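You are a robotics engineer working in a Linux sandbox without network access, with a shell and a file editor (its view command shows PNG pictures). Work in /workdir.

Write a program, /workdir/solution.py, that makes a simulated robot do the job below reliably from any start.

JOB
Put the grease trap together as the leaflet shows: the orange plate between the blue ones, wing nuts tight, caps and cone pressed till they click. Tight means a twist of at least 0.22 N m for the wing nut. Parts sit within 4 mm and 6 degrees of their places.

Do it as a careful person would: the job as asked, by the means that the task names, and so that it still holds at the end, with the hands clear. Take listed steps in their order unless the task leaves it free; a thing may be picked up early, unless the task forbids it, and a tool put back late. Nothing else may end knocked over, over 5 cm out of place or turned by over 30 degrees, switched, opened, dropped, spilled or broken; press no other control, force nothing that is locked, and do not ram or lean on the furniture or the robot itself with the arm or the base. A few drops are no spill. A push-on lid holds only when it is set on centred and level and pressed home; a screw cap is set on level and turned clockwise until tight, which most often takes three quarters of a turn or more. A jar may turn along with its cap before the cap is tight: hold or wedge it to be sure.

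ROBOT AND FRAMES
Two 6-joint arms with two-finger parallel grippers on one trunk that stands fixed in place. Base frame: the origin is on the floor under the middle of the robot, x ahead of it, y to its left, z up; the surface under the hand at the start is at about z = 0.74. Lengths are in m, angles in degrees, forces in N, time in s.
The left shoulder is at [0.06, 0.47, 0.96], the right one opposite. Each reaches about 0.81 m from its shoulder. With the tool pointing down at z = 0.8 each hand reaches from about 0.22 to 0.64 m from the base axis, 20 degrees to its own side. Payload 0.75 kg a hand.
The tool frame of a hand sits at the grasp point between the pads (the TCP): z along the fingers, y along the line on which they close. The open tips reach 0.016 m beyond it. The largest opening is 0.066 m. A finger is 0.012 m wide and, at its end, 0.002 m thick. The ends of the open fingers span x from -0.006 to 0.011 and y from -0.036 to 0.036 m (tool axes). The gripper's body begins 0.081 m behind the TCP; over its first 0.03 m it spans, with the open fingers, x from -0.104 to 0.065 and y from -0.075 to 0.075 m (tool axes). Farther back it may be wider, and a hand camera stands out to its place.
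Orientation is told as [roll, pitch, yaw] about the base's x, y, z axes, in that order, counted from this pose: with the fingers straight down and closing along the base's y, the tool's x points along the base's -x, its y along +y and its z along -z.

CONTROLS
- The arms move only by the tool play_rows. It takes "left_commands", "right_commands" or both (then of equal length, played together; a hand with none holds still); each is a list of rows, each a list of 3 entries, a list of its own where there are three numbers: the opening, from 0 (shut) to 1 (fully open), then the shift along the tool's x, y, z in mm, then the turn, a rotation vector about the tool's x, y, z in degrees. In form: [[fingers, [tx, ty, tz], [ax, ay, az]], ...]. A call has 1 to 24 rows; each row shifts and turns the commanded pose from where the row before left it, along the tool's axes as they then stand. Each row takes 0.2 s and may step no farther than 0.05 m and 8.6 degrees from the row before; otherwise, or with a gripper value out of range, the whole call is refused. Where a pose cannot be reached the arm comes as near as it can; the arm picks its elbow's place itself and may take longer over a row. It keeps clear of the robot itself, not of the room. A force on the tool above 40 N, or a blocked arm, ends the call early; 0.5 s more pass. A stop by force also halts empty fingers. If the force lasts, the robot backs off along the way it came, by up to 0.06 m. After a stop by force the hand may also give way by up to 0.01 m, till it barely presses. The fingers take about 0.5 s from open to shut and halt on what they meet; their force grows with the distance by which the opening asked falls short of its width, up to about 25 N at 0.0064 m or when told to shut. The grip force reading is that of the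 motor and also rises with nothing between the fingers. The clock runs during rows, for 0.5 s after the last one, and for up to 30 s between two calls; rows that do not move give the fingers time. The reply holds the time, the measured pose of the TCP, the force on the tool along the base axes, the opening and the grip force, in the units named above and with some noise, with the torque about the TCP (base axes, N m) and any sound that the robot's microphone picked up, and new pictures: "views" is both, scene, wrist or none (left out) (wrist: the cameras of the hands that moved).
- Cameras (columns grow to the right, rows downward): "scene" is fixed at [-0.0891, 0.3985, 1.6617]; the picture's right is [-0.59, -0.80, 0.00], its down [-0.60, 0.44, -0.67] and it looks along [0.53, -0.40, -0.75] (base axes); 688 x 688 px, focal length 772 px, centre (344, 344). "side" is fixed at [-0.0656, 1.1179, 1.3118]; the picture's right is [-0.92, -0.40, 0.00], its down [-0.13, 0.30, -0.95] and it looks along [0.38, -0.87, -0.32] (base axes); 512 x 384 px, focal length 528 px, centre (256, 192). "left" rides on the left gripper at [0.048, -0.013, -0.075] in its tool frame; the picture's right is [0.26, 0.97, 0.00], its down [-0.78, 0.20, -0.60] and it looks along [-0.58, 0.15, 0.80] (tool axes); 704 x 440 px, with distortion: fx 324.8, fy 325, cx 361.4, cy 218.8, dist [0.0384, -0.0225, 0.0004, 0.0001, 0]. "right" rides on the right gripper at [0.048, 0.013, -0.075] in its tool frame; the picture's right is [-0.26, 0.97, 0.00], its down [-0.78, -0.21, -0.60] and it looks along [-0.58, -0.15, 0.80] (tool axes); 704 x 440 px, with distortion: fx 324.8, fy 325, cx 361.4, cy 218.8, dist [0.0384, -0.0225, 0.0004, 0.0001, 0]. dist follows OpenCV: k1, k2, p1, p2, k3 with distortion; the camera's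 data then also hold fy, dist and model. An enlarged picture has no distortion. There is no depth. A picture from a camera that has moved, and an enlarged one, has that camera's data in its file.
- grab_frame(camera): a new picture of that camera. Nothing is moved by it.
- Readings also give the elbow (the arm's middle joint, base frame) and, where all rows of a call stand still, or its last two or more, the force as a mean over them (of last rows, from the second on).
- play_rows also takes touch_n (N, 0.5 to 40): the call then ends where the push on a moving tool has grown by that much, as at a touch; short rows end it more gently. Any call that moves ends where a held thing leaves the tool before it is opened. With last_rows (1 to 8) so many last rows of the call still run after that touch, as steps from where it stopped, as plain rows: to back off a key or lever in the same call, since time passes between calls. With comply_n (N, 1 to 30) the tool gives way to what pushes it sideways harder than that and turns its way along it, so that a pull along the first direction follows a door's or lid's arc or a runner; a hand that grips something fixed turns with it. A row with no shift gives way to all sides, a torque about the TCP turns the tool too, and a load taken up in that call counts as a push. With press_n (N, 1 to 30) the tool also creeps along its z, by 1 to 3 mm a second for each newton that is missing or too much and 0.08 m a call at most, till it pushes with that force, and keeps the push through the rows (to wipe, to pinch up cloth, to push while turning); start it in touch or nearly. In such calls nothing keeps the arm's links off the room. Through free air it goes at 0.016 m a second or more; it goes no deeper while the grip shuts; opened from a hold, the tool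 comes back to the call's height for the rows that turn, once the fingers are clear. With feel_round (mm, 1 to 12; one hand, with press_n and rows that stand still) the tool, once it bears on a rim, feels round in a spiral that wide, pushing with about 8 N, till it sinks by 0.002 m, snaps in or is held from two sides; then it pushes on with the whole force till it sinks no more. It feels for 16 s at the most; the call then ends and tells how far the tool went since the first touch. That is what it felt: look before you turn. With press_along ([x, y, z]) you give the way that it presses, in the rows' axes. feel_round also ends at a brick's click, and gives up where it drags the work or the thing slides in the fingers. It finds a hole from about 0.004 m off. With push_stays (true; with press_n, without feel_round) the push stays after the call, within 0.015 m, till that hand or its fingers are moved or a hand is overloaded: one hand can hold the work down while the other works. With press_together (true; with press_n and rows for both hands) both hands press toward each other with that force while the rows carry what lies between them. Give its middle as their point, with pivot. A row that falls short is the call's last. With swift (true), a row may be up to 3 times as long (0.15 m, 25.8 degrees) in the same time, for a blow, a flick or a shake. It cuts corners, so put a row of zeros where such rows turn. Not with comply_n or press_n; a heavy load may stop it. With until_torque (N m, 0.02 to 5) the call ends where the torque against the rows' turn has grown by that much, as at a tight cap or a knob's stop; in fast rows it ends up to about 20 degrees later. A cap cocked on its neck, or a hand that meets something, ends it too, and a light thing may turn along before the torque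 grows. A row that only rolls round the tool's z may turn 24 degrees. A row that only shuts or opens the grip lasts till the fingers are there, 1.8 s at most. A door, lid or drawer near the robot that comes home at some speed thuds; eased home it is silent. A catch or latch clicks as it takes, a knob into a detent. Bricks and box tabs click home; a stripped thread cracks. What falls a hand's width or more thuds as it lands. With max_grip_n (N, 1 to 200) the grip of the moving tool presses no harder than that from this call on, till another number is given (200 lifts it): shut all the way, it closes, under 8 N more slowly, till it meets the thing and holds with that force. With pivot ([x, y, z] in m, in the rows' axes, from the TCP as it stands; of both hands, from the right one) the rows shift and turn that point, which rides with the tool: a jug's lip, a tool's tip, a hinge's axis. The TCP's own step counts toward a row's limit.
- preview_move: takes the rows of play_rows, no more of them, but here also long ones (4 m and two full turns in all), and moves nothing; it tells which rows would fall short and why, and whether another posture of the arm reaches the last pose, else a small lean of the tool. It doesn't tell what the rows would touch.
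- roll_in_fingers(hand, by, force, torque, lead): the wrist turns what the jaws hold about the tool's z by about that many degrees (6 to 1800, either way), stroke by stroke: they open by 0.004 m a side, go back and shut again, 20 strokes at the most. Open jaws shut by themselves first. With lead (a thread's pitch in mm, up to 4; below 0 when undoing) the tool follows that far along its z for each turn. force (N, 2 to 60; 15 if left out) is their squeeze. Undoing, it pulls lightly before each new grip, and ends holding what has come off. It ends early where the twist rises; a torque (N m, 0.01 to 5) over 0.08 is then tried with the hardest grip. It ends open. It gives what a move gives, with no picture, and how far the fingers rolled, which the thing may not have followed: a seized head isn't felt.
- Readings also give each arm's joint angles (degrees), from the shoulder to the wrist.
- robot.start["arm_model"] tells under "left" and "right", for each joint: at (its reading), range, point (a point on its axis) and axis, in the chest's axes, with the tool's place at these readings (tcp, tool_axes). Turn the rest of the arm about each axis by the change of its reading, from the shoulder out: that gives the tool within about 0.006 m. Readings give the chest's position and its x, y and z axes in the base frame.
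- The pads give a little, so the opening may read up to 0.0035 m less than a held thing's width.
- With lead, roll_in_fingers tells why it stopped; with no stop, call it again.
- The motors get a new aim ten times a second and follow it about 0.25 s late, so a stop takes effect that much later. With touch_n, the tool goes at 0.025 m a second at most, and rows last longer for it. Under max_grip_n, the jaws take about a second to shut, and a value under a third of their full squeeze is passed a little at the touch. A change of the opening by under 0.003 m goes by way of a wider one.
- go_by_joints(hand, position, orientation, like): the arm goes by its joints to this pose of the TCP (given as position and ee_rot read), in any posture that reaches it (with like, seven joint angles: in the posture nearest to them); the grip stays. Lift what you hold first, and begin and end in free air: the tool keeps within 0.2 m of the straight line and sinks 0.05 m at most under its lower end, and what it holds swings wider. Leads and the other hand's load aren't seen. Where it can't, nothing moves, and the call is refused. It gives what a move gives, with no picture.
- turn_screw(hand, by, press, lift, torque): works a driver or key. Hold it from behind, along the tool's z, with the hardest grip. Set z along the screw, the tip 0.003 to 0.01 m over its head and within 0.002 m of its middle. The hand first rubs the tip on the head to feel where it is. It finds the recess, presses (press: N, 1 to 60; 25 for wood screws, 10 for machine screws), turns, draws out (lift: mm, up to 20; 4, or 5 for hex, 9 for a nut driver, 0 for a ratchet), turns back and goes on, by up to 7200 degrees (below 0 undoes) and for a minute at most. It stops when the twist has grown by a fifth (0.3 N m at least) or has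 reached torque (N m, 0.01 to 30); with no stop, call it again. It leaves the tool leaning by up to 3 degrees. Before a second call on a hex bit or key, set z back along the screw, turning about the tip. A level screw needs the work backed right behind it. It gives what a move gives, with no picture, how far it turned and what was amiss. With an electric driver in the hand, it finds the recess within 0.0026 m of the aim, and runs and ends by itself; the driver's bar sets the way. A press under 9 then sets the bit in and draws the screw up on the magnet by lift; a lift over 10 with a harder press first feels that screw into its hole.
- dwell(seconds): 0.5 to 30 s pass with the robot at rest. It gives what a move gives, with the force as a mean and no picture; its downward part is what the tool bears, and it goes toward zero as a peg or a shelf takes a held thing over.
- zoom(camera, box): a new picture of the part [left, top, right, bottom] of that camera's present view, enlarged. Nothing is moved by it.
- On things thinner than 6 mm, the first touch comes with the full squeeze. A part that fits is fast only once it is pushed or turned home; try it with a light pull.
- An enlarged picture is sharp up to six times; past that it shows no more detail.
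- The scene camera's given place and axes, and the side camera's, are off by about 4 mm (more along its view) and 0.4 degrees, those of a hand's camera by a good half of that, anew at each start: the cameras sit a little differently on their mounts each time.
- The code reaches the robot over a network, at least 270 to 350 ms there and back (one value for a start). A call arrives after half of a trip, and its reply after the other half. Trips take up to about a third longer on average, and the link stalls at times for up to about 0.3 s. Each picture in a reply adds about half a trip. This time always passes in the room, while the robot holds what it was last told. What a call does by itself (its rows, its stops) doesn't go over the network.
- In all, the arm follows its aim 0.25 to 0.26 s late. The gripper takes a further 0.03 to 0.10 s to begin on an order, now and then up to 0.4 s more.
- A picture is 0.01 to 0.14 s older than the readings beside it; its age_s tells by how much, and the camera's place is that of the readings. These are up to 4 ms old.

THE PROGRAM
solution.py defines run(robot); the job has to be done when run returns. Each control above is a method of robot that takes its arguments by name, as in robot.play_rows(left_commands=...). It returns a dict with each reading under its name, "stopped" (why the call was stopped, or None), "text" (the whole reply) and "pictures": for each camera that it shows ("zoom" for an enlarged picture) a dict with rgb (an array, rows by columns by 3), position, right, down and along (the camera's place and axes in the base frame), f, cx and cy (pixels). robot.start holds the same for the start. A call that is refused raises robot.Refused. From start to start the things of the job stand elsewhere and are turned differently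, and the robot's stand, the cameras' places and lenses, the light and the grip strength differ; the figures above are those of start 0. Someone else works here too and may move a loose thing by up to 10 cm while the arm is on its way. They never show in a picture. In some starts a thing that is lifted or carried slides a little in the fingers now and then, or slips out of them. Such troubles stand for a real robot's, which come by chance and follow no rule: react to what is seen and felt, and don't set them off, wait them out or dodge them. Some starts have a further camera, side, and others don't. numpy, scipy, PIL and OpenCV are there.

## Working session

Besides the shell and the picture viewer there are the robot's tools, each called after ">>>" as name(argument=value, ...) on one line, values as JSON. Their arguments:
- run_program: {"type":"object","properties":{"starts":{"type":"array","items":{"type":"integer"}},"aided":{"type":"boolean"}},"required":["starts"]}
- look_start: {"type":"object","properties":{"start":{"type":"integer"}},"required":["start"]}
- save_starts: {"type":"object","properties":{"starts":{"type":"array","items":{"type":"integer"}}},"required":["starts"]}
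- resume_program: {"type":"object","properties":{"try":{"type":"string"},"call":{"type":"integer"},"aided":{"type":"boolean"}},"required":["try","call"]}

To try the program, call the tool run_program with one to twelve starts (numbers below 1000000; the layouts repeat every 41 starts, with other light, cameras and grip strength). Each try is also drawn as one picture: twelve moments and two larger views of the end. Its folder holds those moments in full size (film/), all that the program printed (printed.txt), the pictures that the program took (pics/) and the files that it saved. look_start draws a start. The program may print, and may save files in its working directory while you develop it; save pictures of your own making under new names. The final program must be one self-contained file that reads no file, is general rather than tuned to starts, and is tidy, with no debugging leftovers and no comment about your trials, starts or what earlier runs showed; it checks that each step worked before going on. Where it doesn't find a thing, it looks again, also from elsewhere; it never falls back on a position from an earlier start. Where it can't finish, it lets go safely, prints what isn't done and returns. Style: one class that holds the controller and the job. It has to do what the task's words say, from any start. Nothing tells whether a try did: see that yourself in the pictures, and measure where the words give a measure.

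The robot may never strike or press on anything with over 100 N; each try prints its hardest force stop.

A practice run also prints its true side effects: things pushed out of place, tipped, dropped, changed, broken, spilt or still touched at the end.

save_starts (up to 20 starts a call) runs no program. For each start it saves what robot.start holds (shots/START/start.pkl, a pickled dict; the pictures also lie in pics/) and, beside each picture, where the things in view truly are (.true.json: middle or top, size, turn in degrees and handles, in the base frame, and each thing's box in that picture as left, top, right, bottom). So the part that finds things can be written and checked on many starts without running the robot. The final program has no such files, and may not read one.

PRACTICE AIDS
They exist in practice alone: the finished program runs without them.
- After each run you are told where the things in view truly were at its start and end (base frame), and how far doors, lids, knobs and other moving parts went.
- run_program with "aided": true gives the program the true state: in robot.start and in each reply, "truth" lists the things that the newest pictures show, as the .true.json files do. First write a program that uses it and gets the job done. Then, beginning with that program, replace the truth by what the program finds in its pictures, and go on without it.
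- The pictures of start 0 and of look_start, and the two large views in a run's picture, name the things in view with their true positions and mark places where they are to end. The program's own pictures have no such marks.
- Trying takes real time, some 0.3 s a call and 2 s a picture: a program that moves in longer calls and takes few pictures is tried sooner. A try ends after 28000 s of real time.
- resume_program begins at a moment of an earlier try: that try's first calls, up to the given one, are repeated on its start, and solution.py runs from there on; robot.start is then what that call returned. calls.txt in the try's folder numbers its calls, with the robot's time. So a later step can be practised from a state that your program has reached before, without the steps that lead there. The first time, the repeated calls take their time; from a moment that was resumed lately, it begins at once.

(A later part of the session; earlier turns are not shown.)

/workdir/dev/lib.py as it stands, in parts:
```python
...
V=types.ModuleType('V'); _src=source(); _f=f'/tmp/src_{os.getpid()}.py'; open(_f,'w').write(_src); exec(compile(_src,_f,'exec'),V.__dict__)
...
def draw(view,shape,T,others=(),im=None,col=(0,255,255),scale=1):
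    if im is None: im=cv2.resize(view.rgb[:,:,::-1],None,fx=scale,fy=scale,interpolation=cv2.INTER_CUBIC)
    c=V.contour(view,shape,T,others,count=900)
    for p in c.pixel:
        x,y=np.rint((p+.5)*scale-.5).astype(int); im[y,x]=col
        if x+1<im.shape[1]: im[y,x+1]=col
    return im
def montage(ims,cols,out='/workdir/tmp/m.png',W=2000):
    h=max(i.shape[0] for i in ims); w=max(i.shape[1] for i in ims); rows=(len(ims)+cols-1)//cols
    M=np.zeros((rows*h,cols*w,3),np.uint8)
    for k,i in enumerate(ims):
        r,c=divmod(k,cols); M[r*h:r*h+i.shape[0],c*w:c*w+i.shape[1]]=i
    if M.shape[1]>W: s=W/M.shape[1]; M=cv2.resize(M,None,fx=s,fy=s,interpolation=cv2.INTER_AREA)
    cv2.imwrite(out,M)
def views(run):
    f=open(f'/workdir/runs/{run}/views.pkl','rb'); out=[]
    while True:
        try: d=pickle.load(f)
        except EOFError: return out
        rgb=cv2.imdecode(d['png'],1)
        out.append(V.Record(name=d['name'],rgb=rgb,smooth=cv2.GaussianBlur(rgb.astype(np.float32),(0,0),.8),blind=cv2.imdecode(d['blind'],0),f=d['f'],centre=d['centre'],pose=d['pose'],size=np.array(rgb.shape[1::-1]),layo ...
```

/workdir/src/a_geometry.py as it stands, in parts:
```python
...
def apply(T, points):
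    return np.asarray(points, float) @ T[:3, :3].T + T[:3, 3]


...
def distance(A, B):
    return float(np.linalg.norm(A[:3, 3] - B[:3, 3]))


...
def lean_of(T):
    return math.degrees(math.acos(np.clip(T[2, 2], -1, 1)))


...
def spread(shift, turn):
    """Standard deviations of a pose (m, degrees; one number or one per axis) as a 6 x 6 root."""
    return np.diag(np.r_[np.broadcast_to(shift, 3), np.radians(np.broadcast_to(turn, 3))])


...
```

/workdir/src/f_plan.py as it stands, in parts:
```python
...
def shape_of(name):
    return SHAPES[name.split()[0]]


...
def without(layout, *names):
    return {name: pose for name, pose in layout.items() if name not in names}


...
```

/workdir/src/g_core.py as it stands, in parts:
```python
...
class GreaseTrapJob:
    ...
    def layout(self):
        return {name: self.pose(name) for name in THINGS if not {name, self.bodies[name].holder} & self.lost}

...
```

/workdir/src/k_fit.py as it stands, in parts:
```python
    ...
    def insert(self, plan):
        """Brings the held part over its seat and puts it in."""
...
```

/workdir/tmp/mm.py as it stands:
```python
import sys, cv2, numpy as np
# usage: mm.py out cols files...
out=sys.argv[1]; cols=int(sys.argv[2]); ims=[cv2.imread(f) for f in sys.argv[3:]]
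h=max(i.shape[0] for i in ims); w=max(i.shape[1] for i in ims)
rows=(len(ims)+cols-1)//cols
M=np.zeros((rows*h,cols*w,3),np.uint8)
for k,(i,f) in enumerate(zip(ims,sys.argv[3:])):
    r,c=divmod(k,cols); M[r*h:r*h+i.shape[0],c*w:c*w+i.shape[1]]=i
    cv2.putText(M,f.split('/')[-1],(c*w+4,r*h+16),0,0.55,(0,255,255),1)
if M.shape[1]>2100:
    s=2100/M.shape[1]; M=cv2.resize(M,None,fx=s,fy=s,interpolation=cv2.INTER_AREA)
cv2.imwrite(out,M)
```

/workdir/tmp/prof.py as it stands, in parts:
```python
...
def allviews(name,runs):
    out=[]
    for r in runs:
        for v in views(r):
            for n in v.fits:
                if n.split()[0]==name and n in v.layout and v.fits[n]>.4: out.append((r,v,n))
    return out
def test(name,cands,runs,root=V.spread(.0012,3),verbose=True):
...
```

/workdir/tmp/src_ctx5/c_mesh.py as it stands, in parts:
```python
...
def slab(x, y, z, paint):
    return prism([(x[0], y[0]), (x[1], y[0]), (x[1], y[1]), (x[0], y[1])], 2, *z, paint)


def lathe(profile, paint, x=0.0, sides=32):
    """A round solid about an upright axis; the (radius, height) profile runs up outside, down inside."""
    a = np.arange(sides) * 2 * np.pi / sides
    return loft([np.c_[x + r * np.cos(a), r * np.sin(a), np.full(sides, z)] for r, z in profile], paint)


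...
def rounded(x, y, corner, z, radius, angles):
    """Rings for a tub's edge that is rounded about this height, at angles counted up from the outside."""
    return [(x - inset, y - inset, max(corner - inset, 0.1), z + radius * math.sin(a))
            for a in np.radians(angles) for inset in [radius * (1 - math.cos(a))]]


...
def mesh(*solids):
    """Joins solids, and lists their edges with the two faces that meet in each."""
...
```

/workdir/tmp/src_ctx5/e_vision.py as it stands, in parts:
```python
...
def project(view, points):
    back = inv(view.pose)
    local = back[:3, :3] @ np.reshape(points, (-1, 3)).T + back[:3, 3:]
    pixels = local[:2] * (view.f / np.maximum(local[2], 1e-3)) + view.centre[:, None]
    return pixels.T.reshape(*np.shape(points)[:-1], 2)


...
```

```bash
cd /workdir; cat runs/029_start1/log.txt | cut -c1-190 | grep -v "picture"
```

```text
[515 t1077 r1] CHECKPOINT tighten nut in
[515 t1077 r1] TIGHTEN nut in
[517 t1087 r8]  drive l 37 to [0.39 0.17 0.91] miss [-0.37 -0.85  2.31] [-0.1  0.1 -0.4] F [ 0.2 -0.6  3.8] op 66.2 {'rest': 2}
[518 t1087 r10]    tank       BAD m0.81 n12 s1 step [-1.01  0.29 -0.23] [0.   0.05 0.06] | est-true [ 9.02 -6.54  0.64] yaw -1 lean 0.0/0
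[518 t1087 r11]    lid        ok  m0.53 n259 s10 step [ 0.38  2.82 -1.64] [-0.23 -0.12 -0.01] | est-true [ 9.49 -5.51 -0.06] yaw -0 lean 0.6/0
[518 t1087 r11]    rack       ok  m0.81 n434 s2 step [-0.3  -1.34  0.69] [ 0.04 -0.08 -0.09] | est-true [11.08 -4.63  0.15] yaw -0 lean 0.1/0
[518 t1087 r11]    nut in     ok  m0.72 n166 s8 step [-0.48 -0.7   0.36] [-0.06 -0.42  0.47] | est-true [10.36 -5.5  -0.51] yaw -1 lean 0.5/0
[519 t1090 r13]  drive l  4 to [0.39 0.17 0.88] miss [0.05 0.03 0.24] [ 0.1 -0.1 -0.2] F [ 1.1 -1.6  3.7] op 57.3 
[520 t1095 r21]  stroke q6 88.8 twist 0.05 T [-0.19 -0.22  0.05] F [-3.9  2.5  7. ] op 17.9 z 0.8829
[522 t1100 r28]  drive l  1 to [0.39 0.17 0.88] miss [ 0.01  0.8  -2.38] [ 0.  -0.   0.4] F [ 1.2 -1.5 -5.8] op 57.2 
[523 t1104 r34]  stroke q6 89.4 twist 0.05 T [-0.14 -0.18  0.05] F [-0.3  0.5 -2.4] op 17.9 z 0.8827
[525 t1108 r38]  drive l  1 to [0.39 0.17 0.88] miss [-0.08 -1.06  0.21] [-0.  -0.   0.3] F [ 4.  -3.9 -3.1] op 56.8 
[526 t1113 r45]  stroke q6 89.8 twist -0.01 T [ 0.09 -0.09  0.  ] F [ 2.5 -3.8  0. ] op 18.2 z 0.8836
[528 t1116 r50]    nut in     ok  m0.73 n227 s3 step [-0.87  0.7  -1.53] [-0.39 -0.39  0.65] | est-true [10.9  -5.13  0.47] yaw -0 lean 0.7/0
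[528 t1116 r51]    lid        ok  m0.56 n256 s2 step [ 0.17 -0.81  0.11] [-0.11  0.12 -0.17] | est-true [ 9.19 -2.95 -0.14] yaw -0 lean 0.6/0
[529 t1119 r53]  drive l  1 to [0.39 0.18 0.88] miss [-0.2  -0.56  0.25] [0.  0.3 0. ] F [ 8.2 -6.9 -2.1] op 56.9 
[530 t1124 r60]  stroke q6 89.3 twist 0.09 T [0.18 0.39 0.08] F [ 7.  -6.7  0. ] op 17.9 z 0.8832
[532 t1132 r72]  stroke q6 89.2 twist 0.05 T [-0.16 -0.08  0.05] F [ 1.5 -2.9  0.2] op 18.0 z 0.8830
[534 t1137 r75]  drive l  1 to [0.39 0.18 0.88] miss [0.3  0.58 0.35] [-0.2 -0.1  0. ] F [-6.2  5.7 -0.6] op 57.3 
[535 t1141 r81]  stroke q6 89.1 twist 0.05 T [-0.13 -0.06  0.05] F [-4.   2.   7.8] op 18.0 z 0.8837
[537 t1144 r87]    nut in     ok  m0.74 n238 s5 step [-1.73 -0.07 -2.5 ] [-0.19  0.08 -1.45] | est-true [11.25 -5.54  0.94] yaw -0 lean 0.7/0
[537 t1144 r87]    lid        ok  m0.56 n259 s1 step [ 0.93 -0.14 -0.06] [0.06 0.07 0.33] | est-true [10.17 -4.   -0.15] yaw -0 lean 0.5/0
[538 t1147 r89]  drive l  1 to [0.39 0.17 0.88] miss [-0.72  1.   -0.6 ] [0.1 0.1 0. ] F [ 6.6 -6.8 -1.5] op 56.8 
[539 t1152 r96]  stroke q6 89.4 twist 0.02 T [-0.16 -0.05  0.02] F [ 2.3 -3.5  0.3] op 18.0 z 0.8826
[541 t1156 r101]  drive l  1 to [0.39 0.18 0.88] miss [ 0.84 -0.45  0.65] [-0.2 -0.3  0. ] F [-6.7  5.   0.8] op 56.8 
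[542 t1160 r108]  stroke q6 88.9 twist 0.15 T [-0.03 -0.04  0.15] F [-6.6  3.3  9.2] op 18.0 z 0.8842
[544 t1165 r112]  drive l  1 to [0.39 0.18 0.88] miss [ 0.63  1.15 -0.14] [ 0.5  0.2 -0.1] F [ 4.1 -3.8 -3.1] op 57.2 
[545 t1170 r126]  stroke q6 89.0 twist 0.12 T [-0.27 -0.19  0.12] F [ 0.7 -3.   0.2] op 18.1 z 0.8832
[547 t1174 r132]    nut in     ok  m0.71 n245 s11 step [-3.12  0.78 -2.52] [-0.14 -0.2  -0.26] | est-true [12.61 -5.37  1.2 ] yaw 0 lean 0.9/0
[547 t1174 r133]    lid        ok  m0.55 n265 s3 step [ 1.16  0.01 -0.11] [0.11 0.02 0.55] | est-true [11.11 -3.99 -0.18] yaw -1 lean 0.5/0
[548 t1180 r142]  stroke q6 89.0 twist 0.06 T [-0.2  -0.27  0.06] F [ 0.2 -1.2  0.3] op 18.0 z 0.8839
[550 t1185 r146]  drive l  1 to [0.39 0.18 0.88] miss [0.57 0.3  0.19] [-0.  -0.2 -0.1] F [-4.2  3.9  1.2] op 56.9 
[551 t1190 r156]  stroke q6 89.2 twist 0.09 T [-0.11 -0.06  0.09] F [-8.1  4.8  6.5] op 17.9 z 0.8833
[553 t1194 r160]  drive l  1 to [0.39 0.18 0.88] miss [ 0.37 -1.19 -0.22] [-0.1 -0.1 -0. ] F [ 6.1 -5.  -3.3] op 57.0 
[554 t1197 r165]   !! play_rows stopped in row 8 (left hand): the torque grew by the amount asked; the commanded pose is now the measured one {}
[554 t1197 r165]  stroke q6 -6.9 twist -0.08 T [-0.08 -0.05 -0.08] F [-0.1 -0.1 -1. ] op 17.7 z 0.8838
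[556 t1200 r169] CHECKPOINT snug
[557 t1201 r172]    tight q6 0.3 lag 0.24 Tz 0.18 op 17.6
[558 t1203 r175]    tight q6 1.6 lag 0.28 Tz 0.19 op 17.6
[559 t1205 r179]    tight q6 3.1 lag 0.28 Tz 0.18 op 17.7
[560 t1206 r181]    tight q6 4.7 lag 0.25 Tz 0.22 op 17.7
[561 t1208 r184]    tight q6 6.3 lag 0.24 Tz 0.19 op 18.2
[562 t1208 r186]    TRUTH [([0.374, 0.18, 0.876], 162.0), ([0.332, -0.25, 0.752], -97.0)]
[563 t1210 r189]    tight q6 7.7 lag 0.26 Tz 0.19 op 18.2
[564 t1212 r192]    tight q6 9.3 lag 0.23 Tz 0.24 op 18.2
[565 t1214 r196]    tight q6 10.8 lag 0.24 Tz 0.16 op 18.2
[566 t1216 r199]    tight q6 12.3 lag 0.24 Tz 0.21 op 18.2
[567 t1218 r202]    tight q6 14.1 lag 0.19 Tz 0.14 op 18.2
[568 t1218 r204]    TRUTH [([0.374, 0.18, 0.876], 161.0), ([0.332, -0.25, 0.752], -97.0)]
[569 t1220 r207]    tight q6 15.7 lag 0.16 Tz 0.15 op 18.2
[570 t1222 r210]    tight q6 16.9 lag 0.22 Tz 0.20 op 18.2
[571 t1223 r214]    tight q6 18.1 lag 0.28 Tz 0.24 op 18.0
[572 t1225 r217]    tight q6 19.4 lag 0.30 Tz 0.21 op 18.0
[573 t1226 r221]    tight q6 20.7 lag 0.35 Tz 0.30 op 18.1
[574 t1226 r223]    TRUTH [([0.374, 0.18, 0.876], 159.0), ([0.332, -0.25, 0.752], -97.0)]
[575 t1229 r227]    tight q6 21.9 lag 0.39 Tz 0.35 op 18.1
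[576 t1230 r231]    tight q6 23.4 lag 0.40 Tz 0.36 op 18.1
[577 t1232 r235]    tight q6 24.5 lag 0.48 Tz 0.44 op 18.1
[578 t1234 r239]    tight q6 26.3 lag 0.42 Tz 0.40 op 18.1
[579 t1236 r243]    tight q6 27.5 lag 0.48 Tz 0.42 op 18.1
[580 t1236 r245]    TRUTH [([0.374, 0.18, 0.876], 153.0), ([0.332, -0.25, 0.752], -97.0)]
[581 t1238 r249]    tight q6 28.2 lag 0.61 Tz 0.51 op 18.1
[582 t1239 r252]    tight q6 30.1 lag 0.56 Tz 0.48 op 18.1
[583 t1241 r256]    tight q6 31.2 lag 0.63 Tz 0.58 op 18.3
[584 t1243 r260]    tight q6 32.2 lag 0.72 Tz 0.62 op 18.3
[585 t1244 r264]    tight q6 33.5 lag 0.74 Tz 0.62 op 18.3
[586 t1244 r266]    TRUTH [([0.374, 0.18, 0.876], 147.0), ([0.332, -0.25, 0.752], -97.0)]
[587 t1247 r271]    tight q6 37.0 lag 0.83 Tz 0.68 op 18.3
[588 t1248 r275]    tight q6 40.6 lag 0.92 Tz 0.78 op 18.3
[589 t1250 r279]    tight q6 44.2 lag 0.98 Tz 0.88 op 18.4
[590 t1252 r282]    tight q6 47.8 lag 1.05 Tz 0.94 op 18.4
[591 t1253 r287]    tight q6 50.8 lag 1.24 Tz 1.07 op 18.4
[592 t1253 r289]    TRUTH [([0.374, 0.18, 0.876], 131.0), ([0.332, -0.25, 0.752], -97.0)]
[593 t1255 r293]    tight q6 54.4 lag 1.31 Tz 1.10 op 18.8
[594 t1257 r296]    tight q6 58.2 lag 1.34 Tz 1.18 op 18.5
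[595 t1259 r300]    tight q6 62.1 lag 1.37 Tz 1.24 op 18.5
[596 t1260 r304]    tight q6 65.0 lag 1.56 Tz 1.47 op 18.6
[597 t1262 r308]    tight q6 68.5 lag 1.65 Tz 1.50 op 18.9
[598 t1262 r310]    TRUTH [([0.374, 0.18, 0.876], 114.0), ([0.332, -0.25, 0.752], -97.0)]
[599 t1264 r314]    tight q6 72.0 lag 1.75 Tz 1.57 op 19.0
[600 t1266 r317]    tight q6 75.3 lag 1.87 Tz 1.60 op 18.8
[601 t1268 r322]    tight q6 79.1 lag 1.91 Tz 1.66 op 19.4
[602 t1269 r326]    tight q6 82.6 lag 2.00 Tz 1.76 op 19.5
[603 t1271 r330]   !! play_rows stopped in row 3 (left hand): the arm was blocked; the commanded pose is now the measured one {'stops so far': 1}
[603 t1271 r330]    tight q6 83.7 lag 0.00 Tz 0.32 op 18.9
[604 t1271 r333]    TRUTH [([0.376, 0.181, 0.876], 99.0), ([0.332, -0.25, 0.752], -97.0)]
[605 t1273 r335]   !! go_by_joints None {'stops so far': 1}
[606 t1274 r339]   !! play_rows None {'stops so far': 1}
[606 t1274 r339]  drive l  1 to [0.39 0.17 0.89] miss [ 0.  0. -0.] [ 0.  -0.   0.5] F [ 2.5 -1.9  0.6] op 17.9 {'free': False}
[607 t1275 r341]   !! play_rows None {'stops so far': 1}
[607 t1275 r341]  opening 30.0 [29.9]
[608 t1278 r344]   !! play_rows None {'stops so far': 1}
[608 t1278 r344]  drive l  6 to [0.39 0.17 0.92] miss [0.2  0.13 0.09] [-0.1 -0.2 -0.1] F [ 1.  -0.7 -5.5] op 29.9 
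[609 t1279 r345]   !! play_rows None {'stops so far': 1}
[609 t1279 r345]  drive l  3 to [0.39 0.17 0.94] miss [-0.53  1.25 -0.51] [0.2 0.  0.5] F [ 1.9 -1.3 -6.3] op 66.1 {'rest': 2}
[610 t1279 r348]    tank       BAD m0.67 n15 s5 step [ 1.03 -0.62  1.34] [-0.26 -0.01  0.68] | est-true [10.33 -6.83  0.64] yaw -1 lean 0.0/0
[610 t1279 r348]    lid        ok  m0.68 n749 s5 step [ 0.58 -2.35  0.99] [-0.1   0.    0.13] | est-true [10.16 -5.08 -0.18] yaw -0 lean 0.5/0
[610 t1279 r348]    nut in     BAD m0.29 n150 s9 step [-0.17  0.63 -3.58] [-0.15  0.15  0.97] | est-true [10.61 -6.51  2.14] yaw -38 lean 0.9/0
[611 t1282 r350]   !! dwell None {'stops so far': 1}
[611 t1282 r350] CHECKPOINT nut in
```

```bash
cd /workdir; ls runs/029_start1/*.jpg; python3 tmp/mm.py tmp/m.png 2 runs/028_start1/v093_left.jpg runs/028_start1/v097_left.jpg runs/028_start1/v098_left.jpg runs/029_start1/v100_left.jpg
```

```text
runs/029_start1/v098_left.jpg
runs/029_start1/v099_left.jpg
runs/029_start1/v100_left.jpg
runs/029_start1/v101_left.jpg
runs/029_start1/v102_left.jpg
```

View /workdir/tmp/m.png

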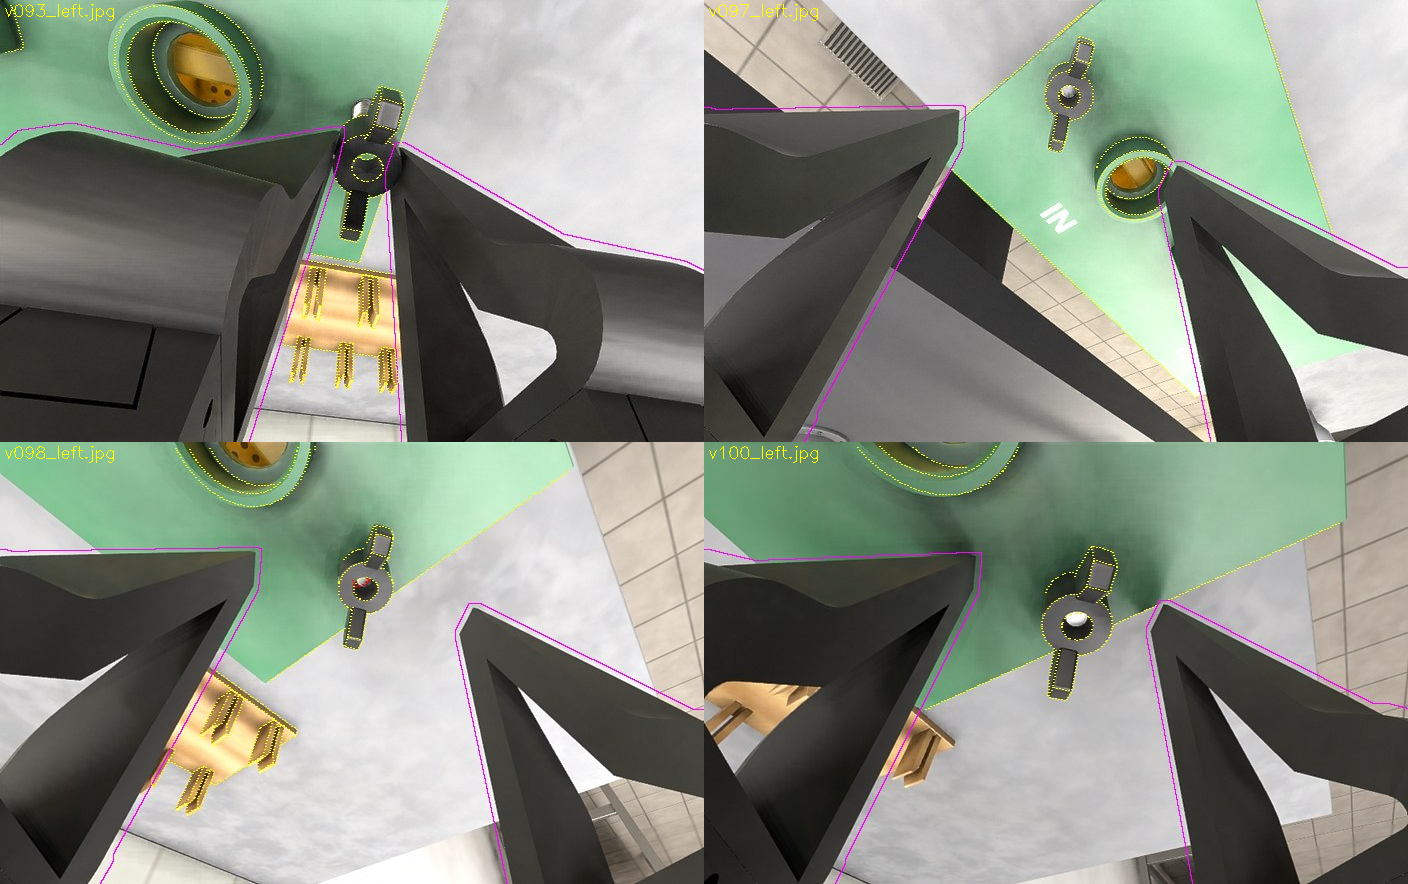

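```bash
cd /workdir; cat tmp/crop.py | head -30; cat tmp/prof.py; python3 - <<'E'
import sys; sys.path.insert(0,'/workdir/dev')
from lib import *
ims=[]
for run,nm,box in(('028_start1','v093',(80,0,300,160)),('028_start1','v097',(340,100,560,260)),('028_start1','v085',None),('028_start1','v090',None)):
    v=[x for x in views(run) if x.name.startswith(nm)][0]
    P=v.layout['lid']
    if box is None:
        c=[V.project(v,V.apply(P,[x/1000,0,.012])) for x in (V.INLET,V.SOCKET)]; c=min(c,key=lambda p:np.abs(p-v.size/2).sum()); c=np.clip(c,[110,80],v.size-[110,80]).astype(int); box=(c[0]-110,c[1]-80,c[0]+110,c[1]+80)
    im=draw(v,V.SHAPES['lid'],P,scale=4); ims.append(im[box[1]*4:box[3]*4,box[0]*4:box[2]*4])
montage(ims,2)
E
```

```text
import sys; sys.path.insert(0,'/workdir/dev')
from lib import *
# crop.py out cols run:vname:thing ...
ims=[]
for a in sys.argv[3:]:
    run,vn,name=a.split(':'); v=[x for x in views(run) if x.name.startswith(vn)][0]
    sh=V.shape_of(name); P=v.layout[name]
    px=V.project(v,V.apply(P,sh.points)); lo=np.clip(px.min(0)-12,0,v.size).astype(int); hi=np.clip(px.max(0)+12,0,v.size).astype(int)
    k=max(int(640/max(hi-lo)),1)
    raw=cv2.resize(v.rgb[:,:,::-1],None,fx=k,fy=k,interpolation=cv2.INTER_CUBIC)
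    im=draw(v,sh,P,[(V.shape_of(n),p) for n,p in V.without(v.layout,name).items()],im=raw.copy(),scale=k)
    for i in(raw,im): ims.append(i[lo[1]*k:hi[1]*k,lo[0]*k:hi[0]*k])
montage(ims,int(sys.argv[2]),sys.argv[1])
import sys; sys.path.insert(0,'/workdir/dev')
from lib import *
def allviews(name,runs):
    out=[]
    for r in runs:
        for v in views(r):
            for n in v.fits:
                if n.split()[0]==name and n in v.layout and v.fits[n]>.4: out.append((r,v,n))
    return out
def test(name,cands,runs,root=V.spread(.0012,3),verbose=True):
    vs=allviews(name,runs); rng=np.random.default_rng(0)
    for label,sh in cands.items():
        rows=[]
        for r,v,n in vs:
            P=v.layout[n]; others=[(V.shape_of(m),p) for m,p in V.without(v.layout,n).items()]
            f=V.fit([v],sh,P,root,others,V.apply(P,sh.middle))
            if f.count>40: rows.append((r[:3]+v.name[:6],f.match,V.lean_of(f.pose),np.linalg.norm(f.step[:3])*1000))
        a=np.array([x[1:] for x in rows]); print(label,len(a),'match %.3f lean %.2f shift %.2f'%tuple(a.mean(0)))
        if verbose: print('    ',' '.join(f'{x[0]}:{x[1]:.2f}/{x[2]:.1f}' for x in rows))
if __name__=='__main__':
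    L=lambda p,c:V.mesh(V.lathe(p,c))
    runs=[os.path.basename(os.path.dirname(f)) for f in sorted(glob.glob('/workdir/runs/*/views.pkl'))]; print(runs)
    runs=[r for r in runs if r[:3]>='018']
    test('cap',{'old':V.SHAPES['cap'],
      'a':L([(20.4,0),(20.4,14.5),(19.2,16.9)],V.RED),'b':L([(20.4,0),(20.4,14),(19.4,16.5)],V.RED),'c':L([(20.4,0),(20.4,13.5),(19.0,16.5)],V.RED),'d':L([(20.4,0),(20.4,14),(19.6,16.8)],V.RED),
      'smooth':L([(20.4,0),(20.4,14),(20,15.4),(19.2,16.4),(18,16.9)],V.RED)},runs)
```

View /workdir/tmp/m.png

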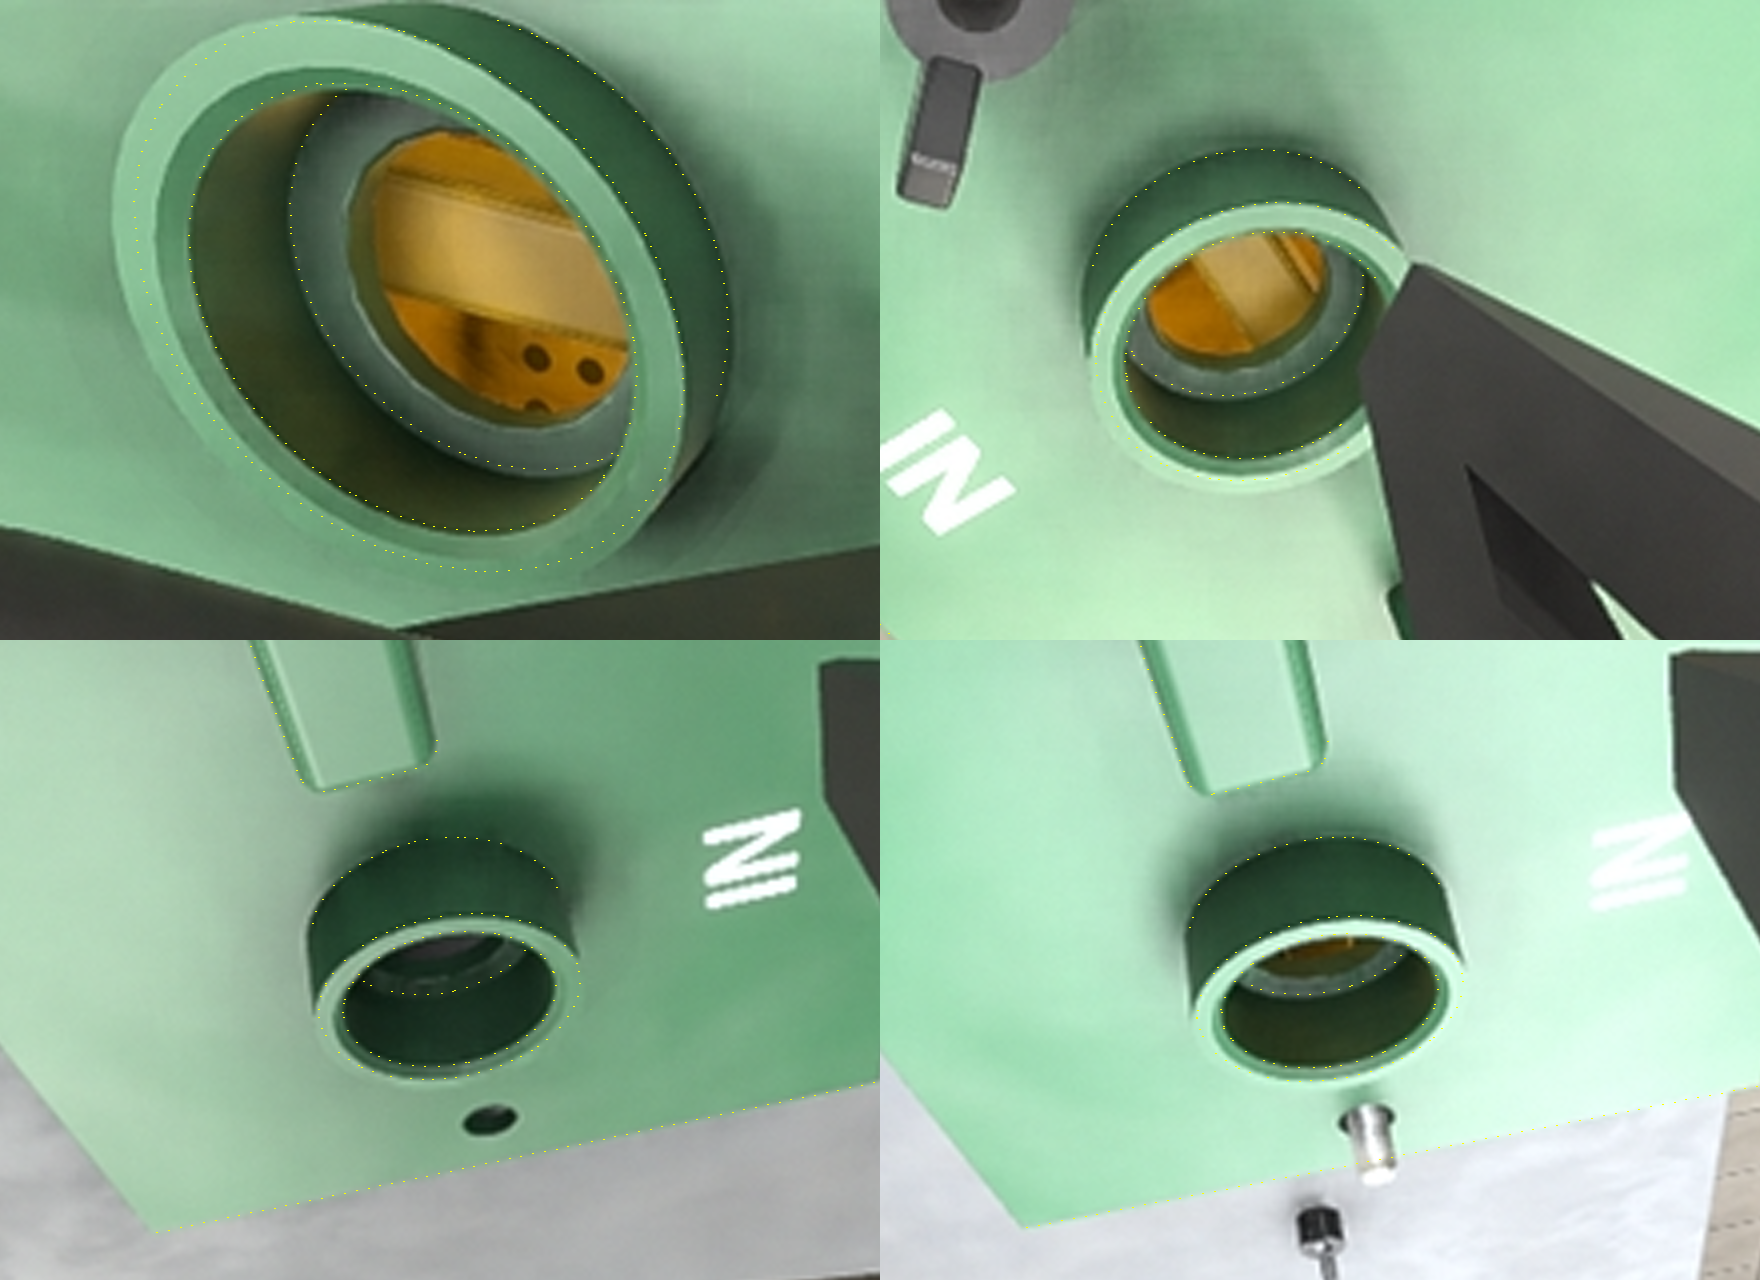

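```bash
cd /workdir; cat > tmp/prof4.py <<'E'
import sys; sys.path.insert(0,'/workdir/tmp')
from prof import *
def lid(R=20.4,H=20.8,r1=17.9,r2=16.4,c=1.5,hole=12,L=4.8,x=V.INLET,half=(168,77),hh=32.5):
    return V.mesh(V.slab((-half[0], half[0]), (-half[1], half[1]), (0, L), V.GREEN),
                V.tub([(35,8,2.5,L)]+V.rounded(35,8,2.5,hh-2.5,2.5,(0,30,60,90)), V.GREEN),
                V.lathe([(13.2, L), (13.2, 16.2), (8.5, 16.2), (8.5, L + 0.1)], V.GREEN, V.SOCKET),
                V.lathe([(R, L), (R,H), (r1, H), (r2,H-c),(r2, L + 0.1)], V.GREEN, x))
import prof
old=prof.allviews
prof.allviews=lambda n,r:[x for x in old(n,r) if 'scene' not in x[1].name]
c={'old':V.SHAPES['lid']}
for k in (dict(),dict(H=20),dict(H=21.5),dict(R=20),dict(R=20.8),dict(r1=17.4),dict(r1=18.4),dict(r2=16),dict(r2=16.8),dict(x=-93.3),dict(x=-91.7),dict(half=(167.3,77)),dict(half=(168.7,77)),dict(half=(168,76.3)),dict(half=(168,77.7))): c[str(k)]=lid(**k)
test('lid',c,['028_start1','029_start1'],root=V.spread(.0015,1),verbose=False)
E
OMP_NUM_THREADS=1 python3 tmp/prof4.py
```

```text
old 14 match 0.639 lean 0.72 shift 0.55
{} 14 match 0.659 lean 0.74 shift 1.70
{'H': 20} 14 match 0.640 lean 1.00 shift 2.50
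{'H': 21.5} 14 match 0.661 lean 0.88 shift 1.38
{'R': 20} 14 match 0.613 lean 0.83 shift 1.74
{'R': 20.8} 14 match 0.688 lean 0.52 shift 0.95
{'r1': 17.4} 14 match 0.644 lean 0.77 shift 1.60
{'r1': 18.4} 14 match 0.627 lean 0.67 shift 1.26
{'r2': 16} 14 match 0.654 lean 0.82 shift 1.63
{'r2': 16.8} 14 match 0.637 lean 0.93 shift 1.09
{'x': -93.3} 14 match 0.666 lean 0.61 shift 1.96
{'x': -91.7} 14 match 0.646 lean 0.97 shift 1.90
{'half': (167.3, 77)} 14 match 0.668 lean 0.57 shift 1.70
{'half': (168.7, 77)} 14 match 0.647 lean 0.93 shift 1.94
{'half': (168, 76.3)} 14 match 0.659 lean 0.70 shift 1.79
{'half': (168, 77.7)} 14 match 0.655 lean 0.80 shift 1.76
```

```bash
cd /workdir; cat >> tmp/prof.py <<'E'
def descend(name,make,start,steps,runs,root,rounds=2,pick=lambda x:True,lean=.03):
    vs=[x for x in allviews(name,runs) if pick(x)]; print(len(vs),'views')
    def score(k):
        sh=make(**k); m=[]
        for r,v,n in vs:
            P=v.layout[n]; others=[(V.shape_of(a),p) for a,p in V.without(v.layout,n).items() if V.distance(p,P)<.25]
            f=V.fit([v],sh,P,root,others,V.apply(P,sh.middle),rounds=2)
            if f.count>40: m.append((f.match,min(V.lean_of(f.pose),3)))
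        m=np.mean(m,0); return m[0]-lean*m[1],m
    k=dict(start); best,m=score(k); print(k,best,m,flush=True)
    for _ in range(rounds):
        for key,st in steps.items():
            for sg in(1,-1):
                moved=False
                while True:
                    t=k|{key:round(k[key]+sg*st,3)}; s,m=score(t)
                    if s<=best+.001: break
                    k,best,moved=t,s,True; print(key,k[key],round(best,3),m,flush=True)
                if moved: break
        steps={a:b/2 for a,b in steps.items()}
    print(k,best); return k
E
cat > tmp/prof4.py <<'E'
import sys; sys.path.insert(0,'/workdir/tmp')
from prof import *
def lid(R,H,r1,r2,c,L,x,hx,hy,hh):
    return V.mesh(V.slab((-hx, hx), (-hy, hy), (0, L), V.GREEN),
                V.tub([(35,8,2.5,L)]+V.rounded(35,8,2.5,hh-2.5,2.5,(0,30,60,90)), V.GREEN),
                V.lathe([(13.2, L), (13.2, 16.2), (8.5, 16.2), (8.5, L + 0.1)], V.GREEN, V.SOCKET),
                V.lathe([(R, L), (R,H), (r1, H), (r2,H-c),(r2, L + 0.1)], V.GREEN, x))
descend('lid',lid,dict(R=21,H=21,r1=18,r2=16.5,c=1.5,L=4.8,x=-92.5,hx=168,hy=77,hh=32.5),dict(R=.4,H=.6,r1=.4,r2=.4,c=.5,x=.6,hx=.6,hy=.6,hh=.6),['028_start1','029_start1'],V.spread(.002,1),pick=lambda x:'scene' not in x[1].name)
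E
OMP_NUM_THREADS=1 python3 tmp/prof4.py
```

```text
14 views
{'R': 21, 'H': 21, 'r1': 18, 'r2': 16.5, 'c': 1.5, 'L': 4.8, 'x': -92.5, 'hx': 168, 'hy': 77, 'hh': 32.5} 0.6779263840594325 [0.69 0.42]
x -93.1 0.682 [0.69 0.45]
H 20.7 0.683 [0.69 0.38]
hy 76.7 0.685 [0.7  0.37]
{'R': 21, 'H': 20.7, 'r1': 18, 'r2': 16.5, 'c': 1.5, 'L': 4.8, 'x': -93.1, 'hx': 168, 'hy': 76.7, 'hh': 32.5} 0.6852047099959495
```

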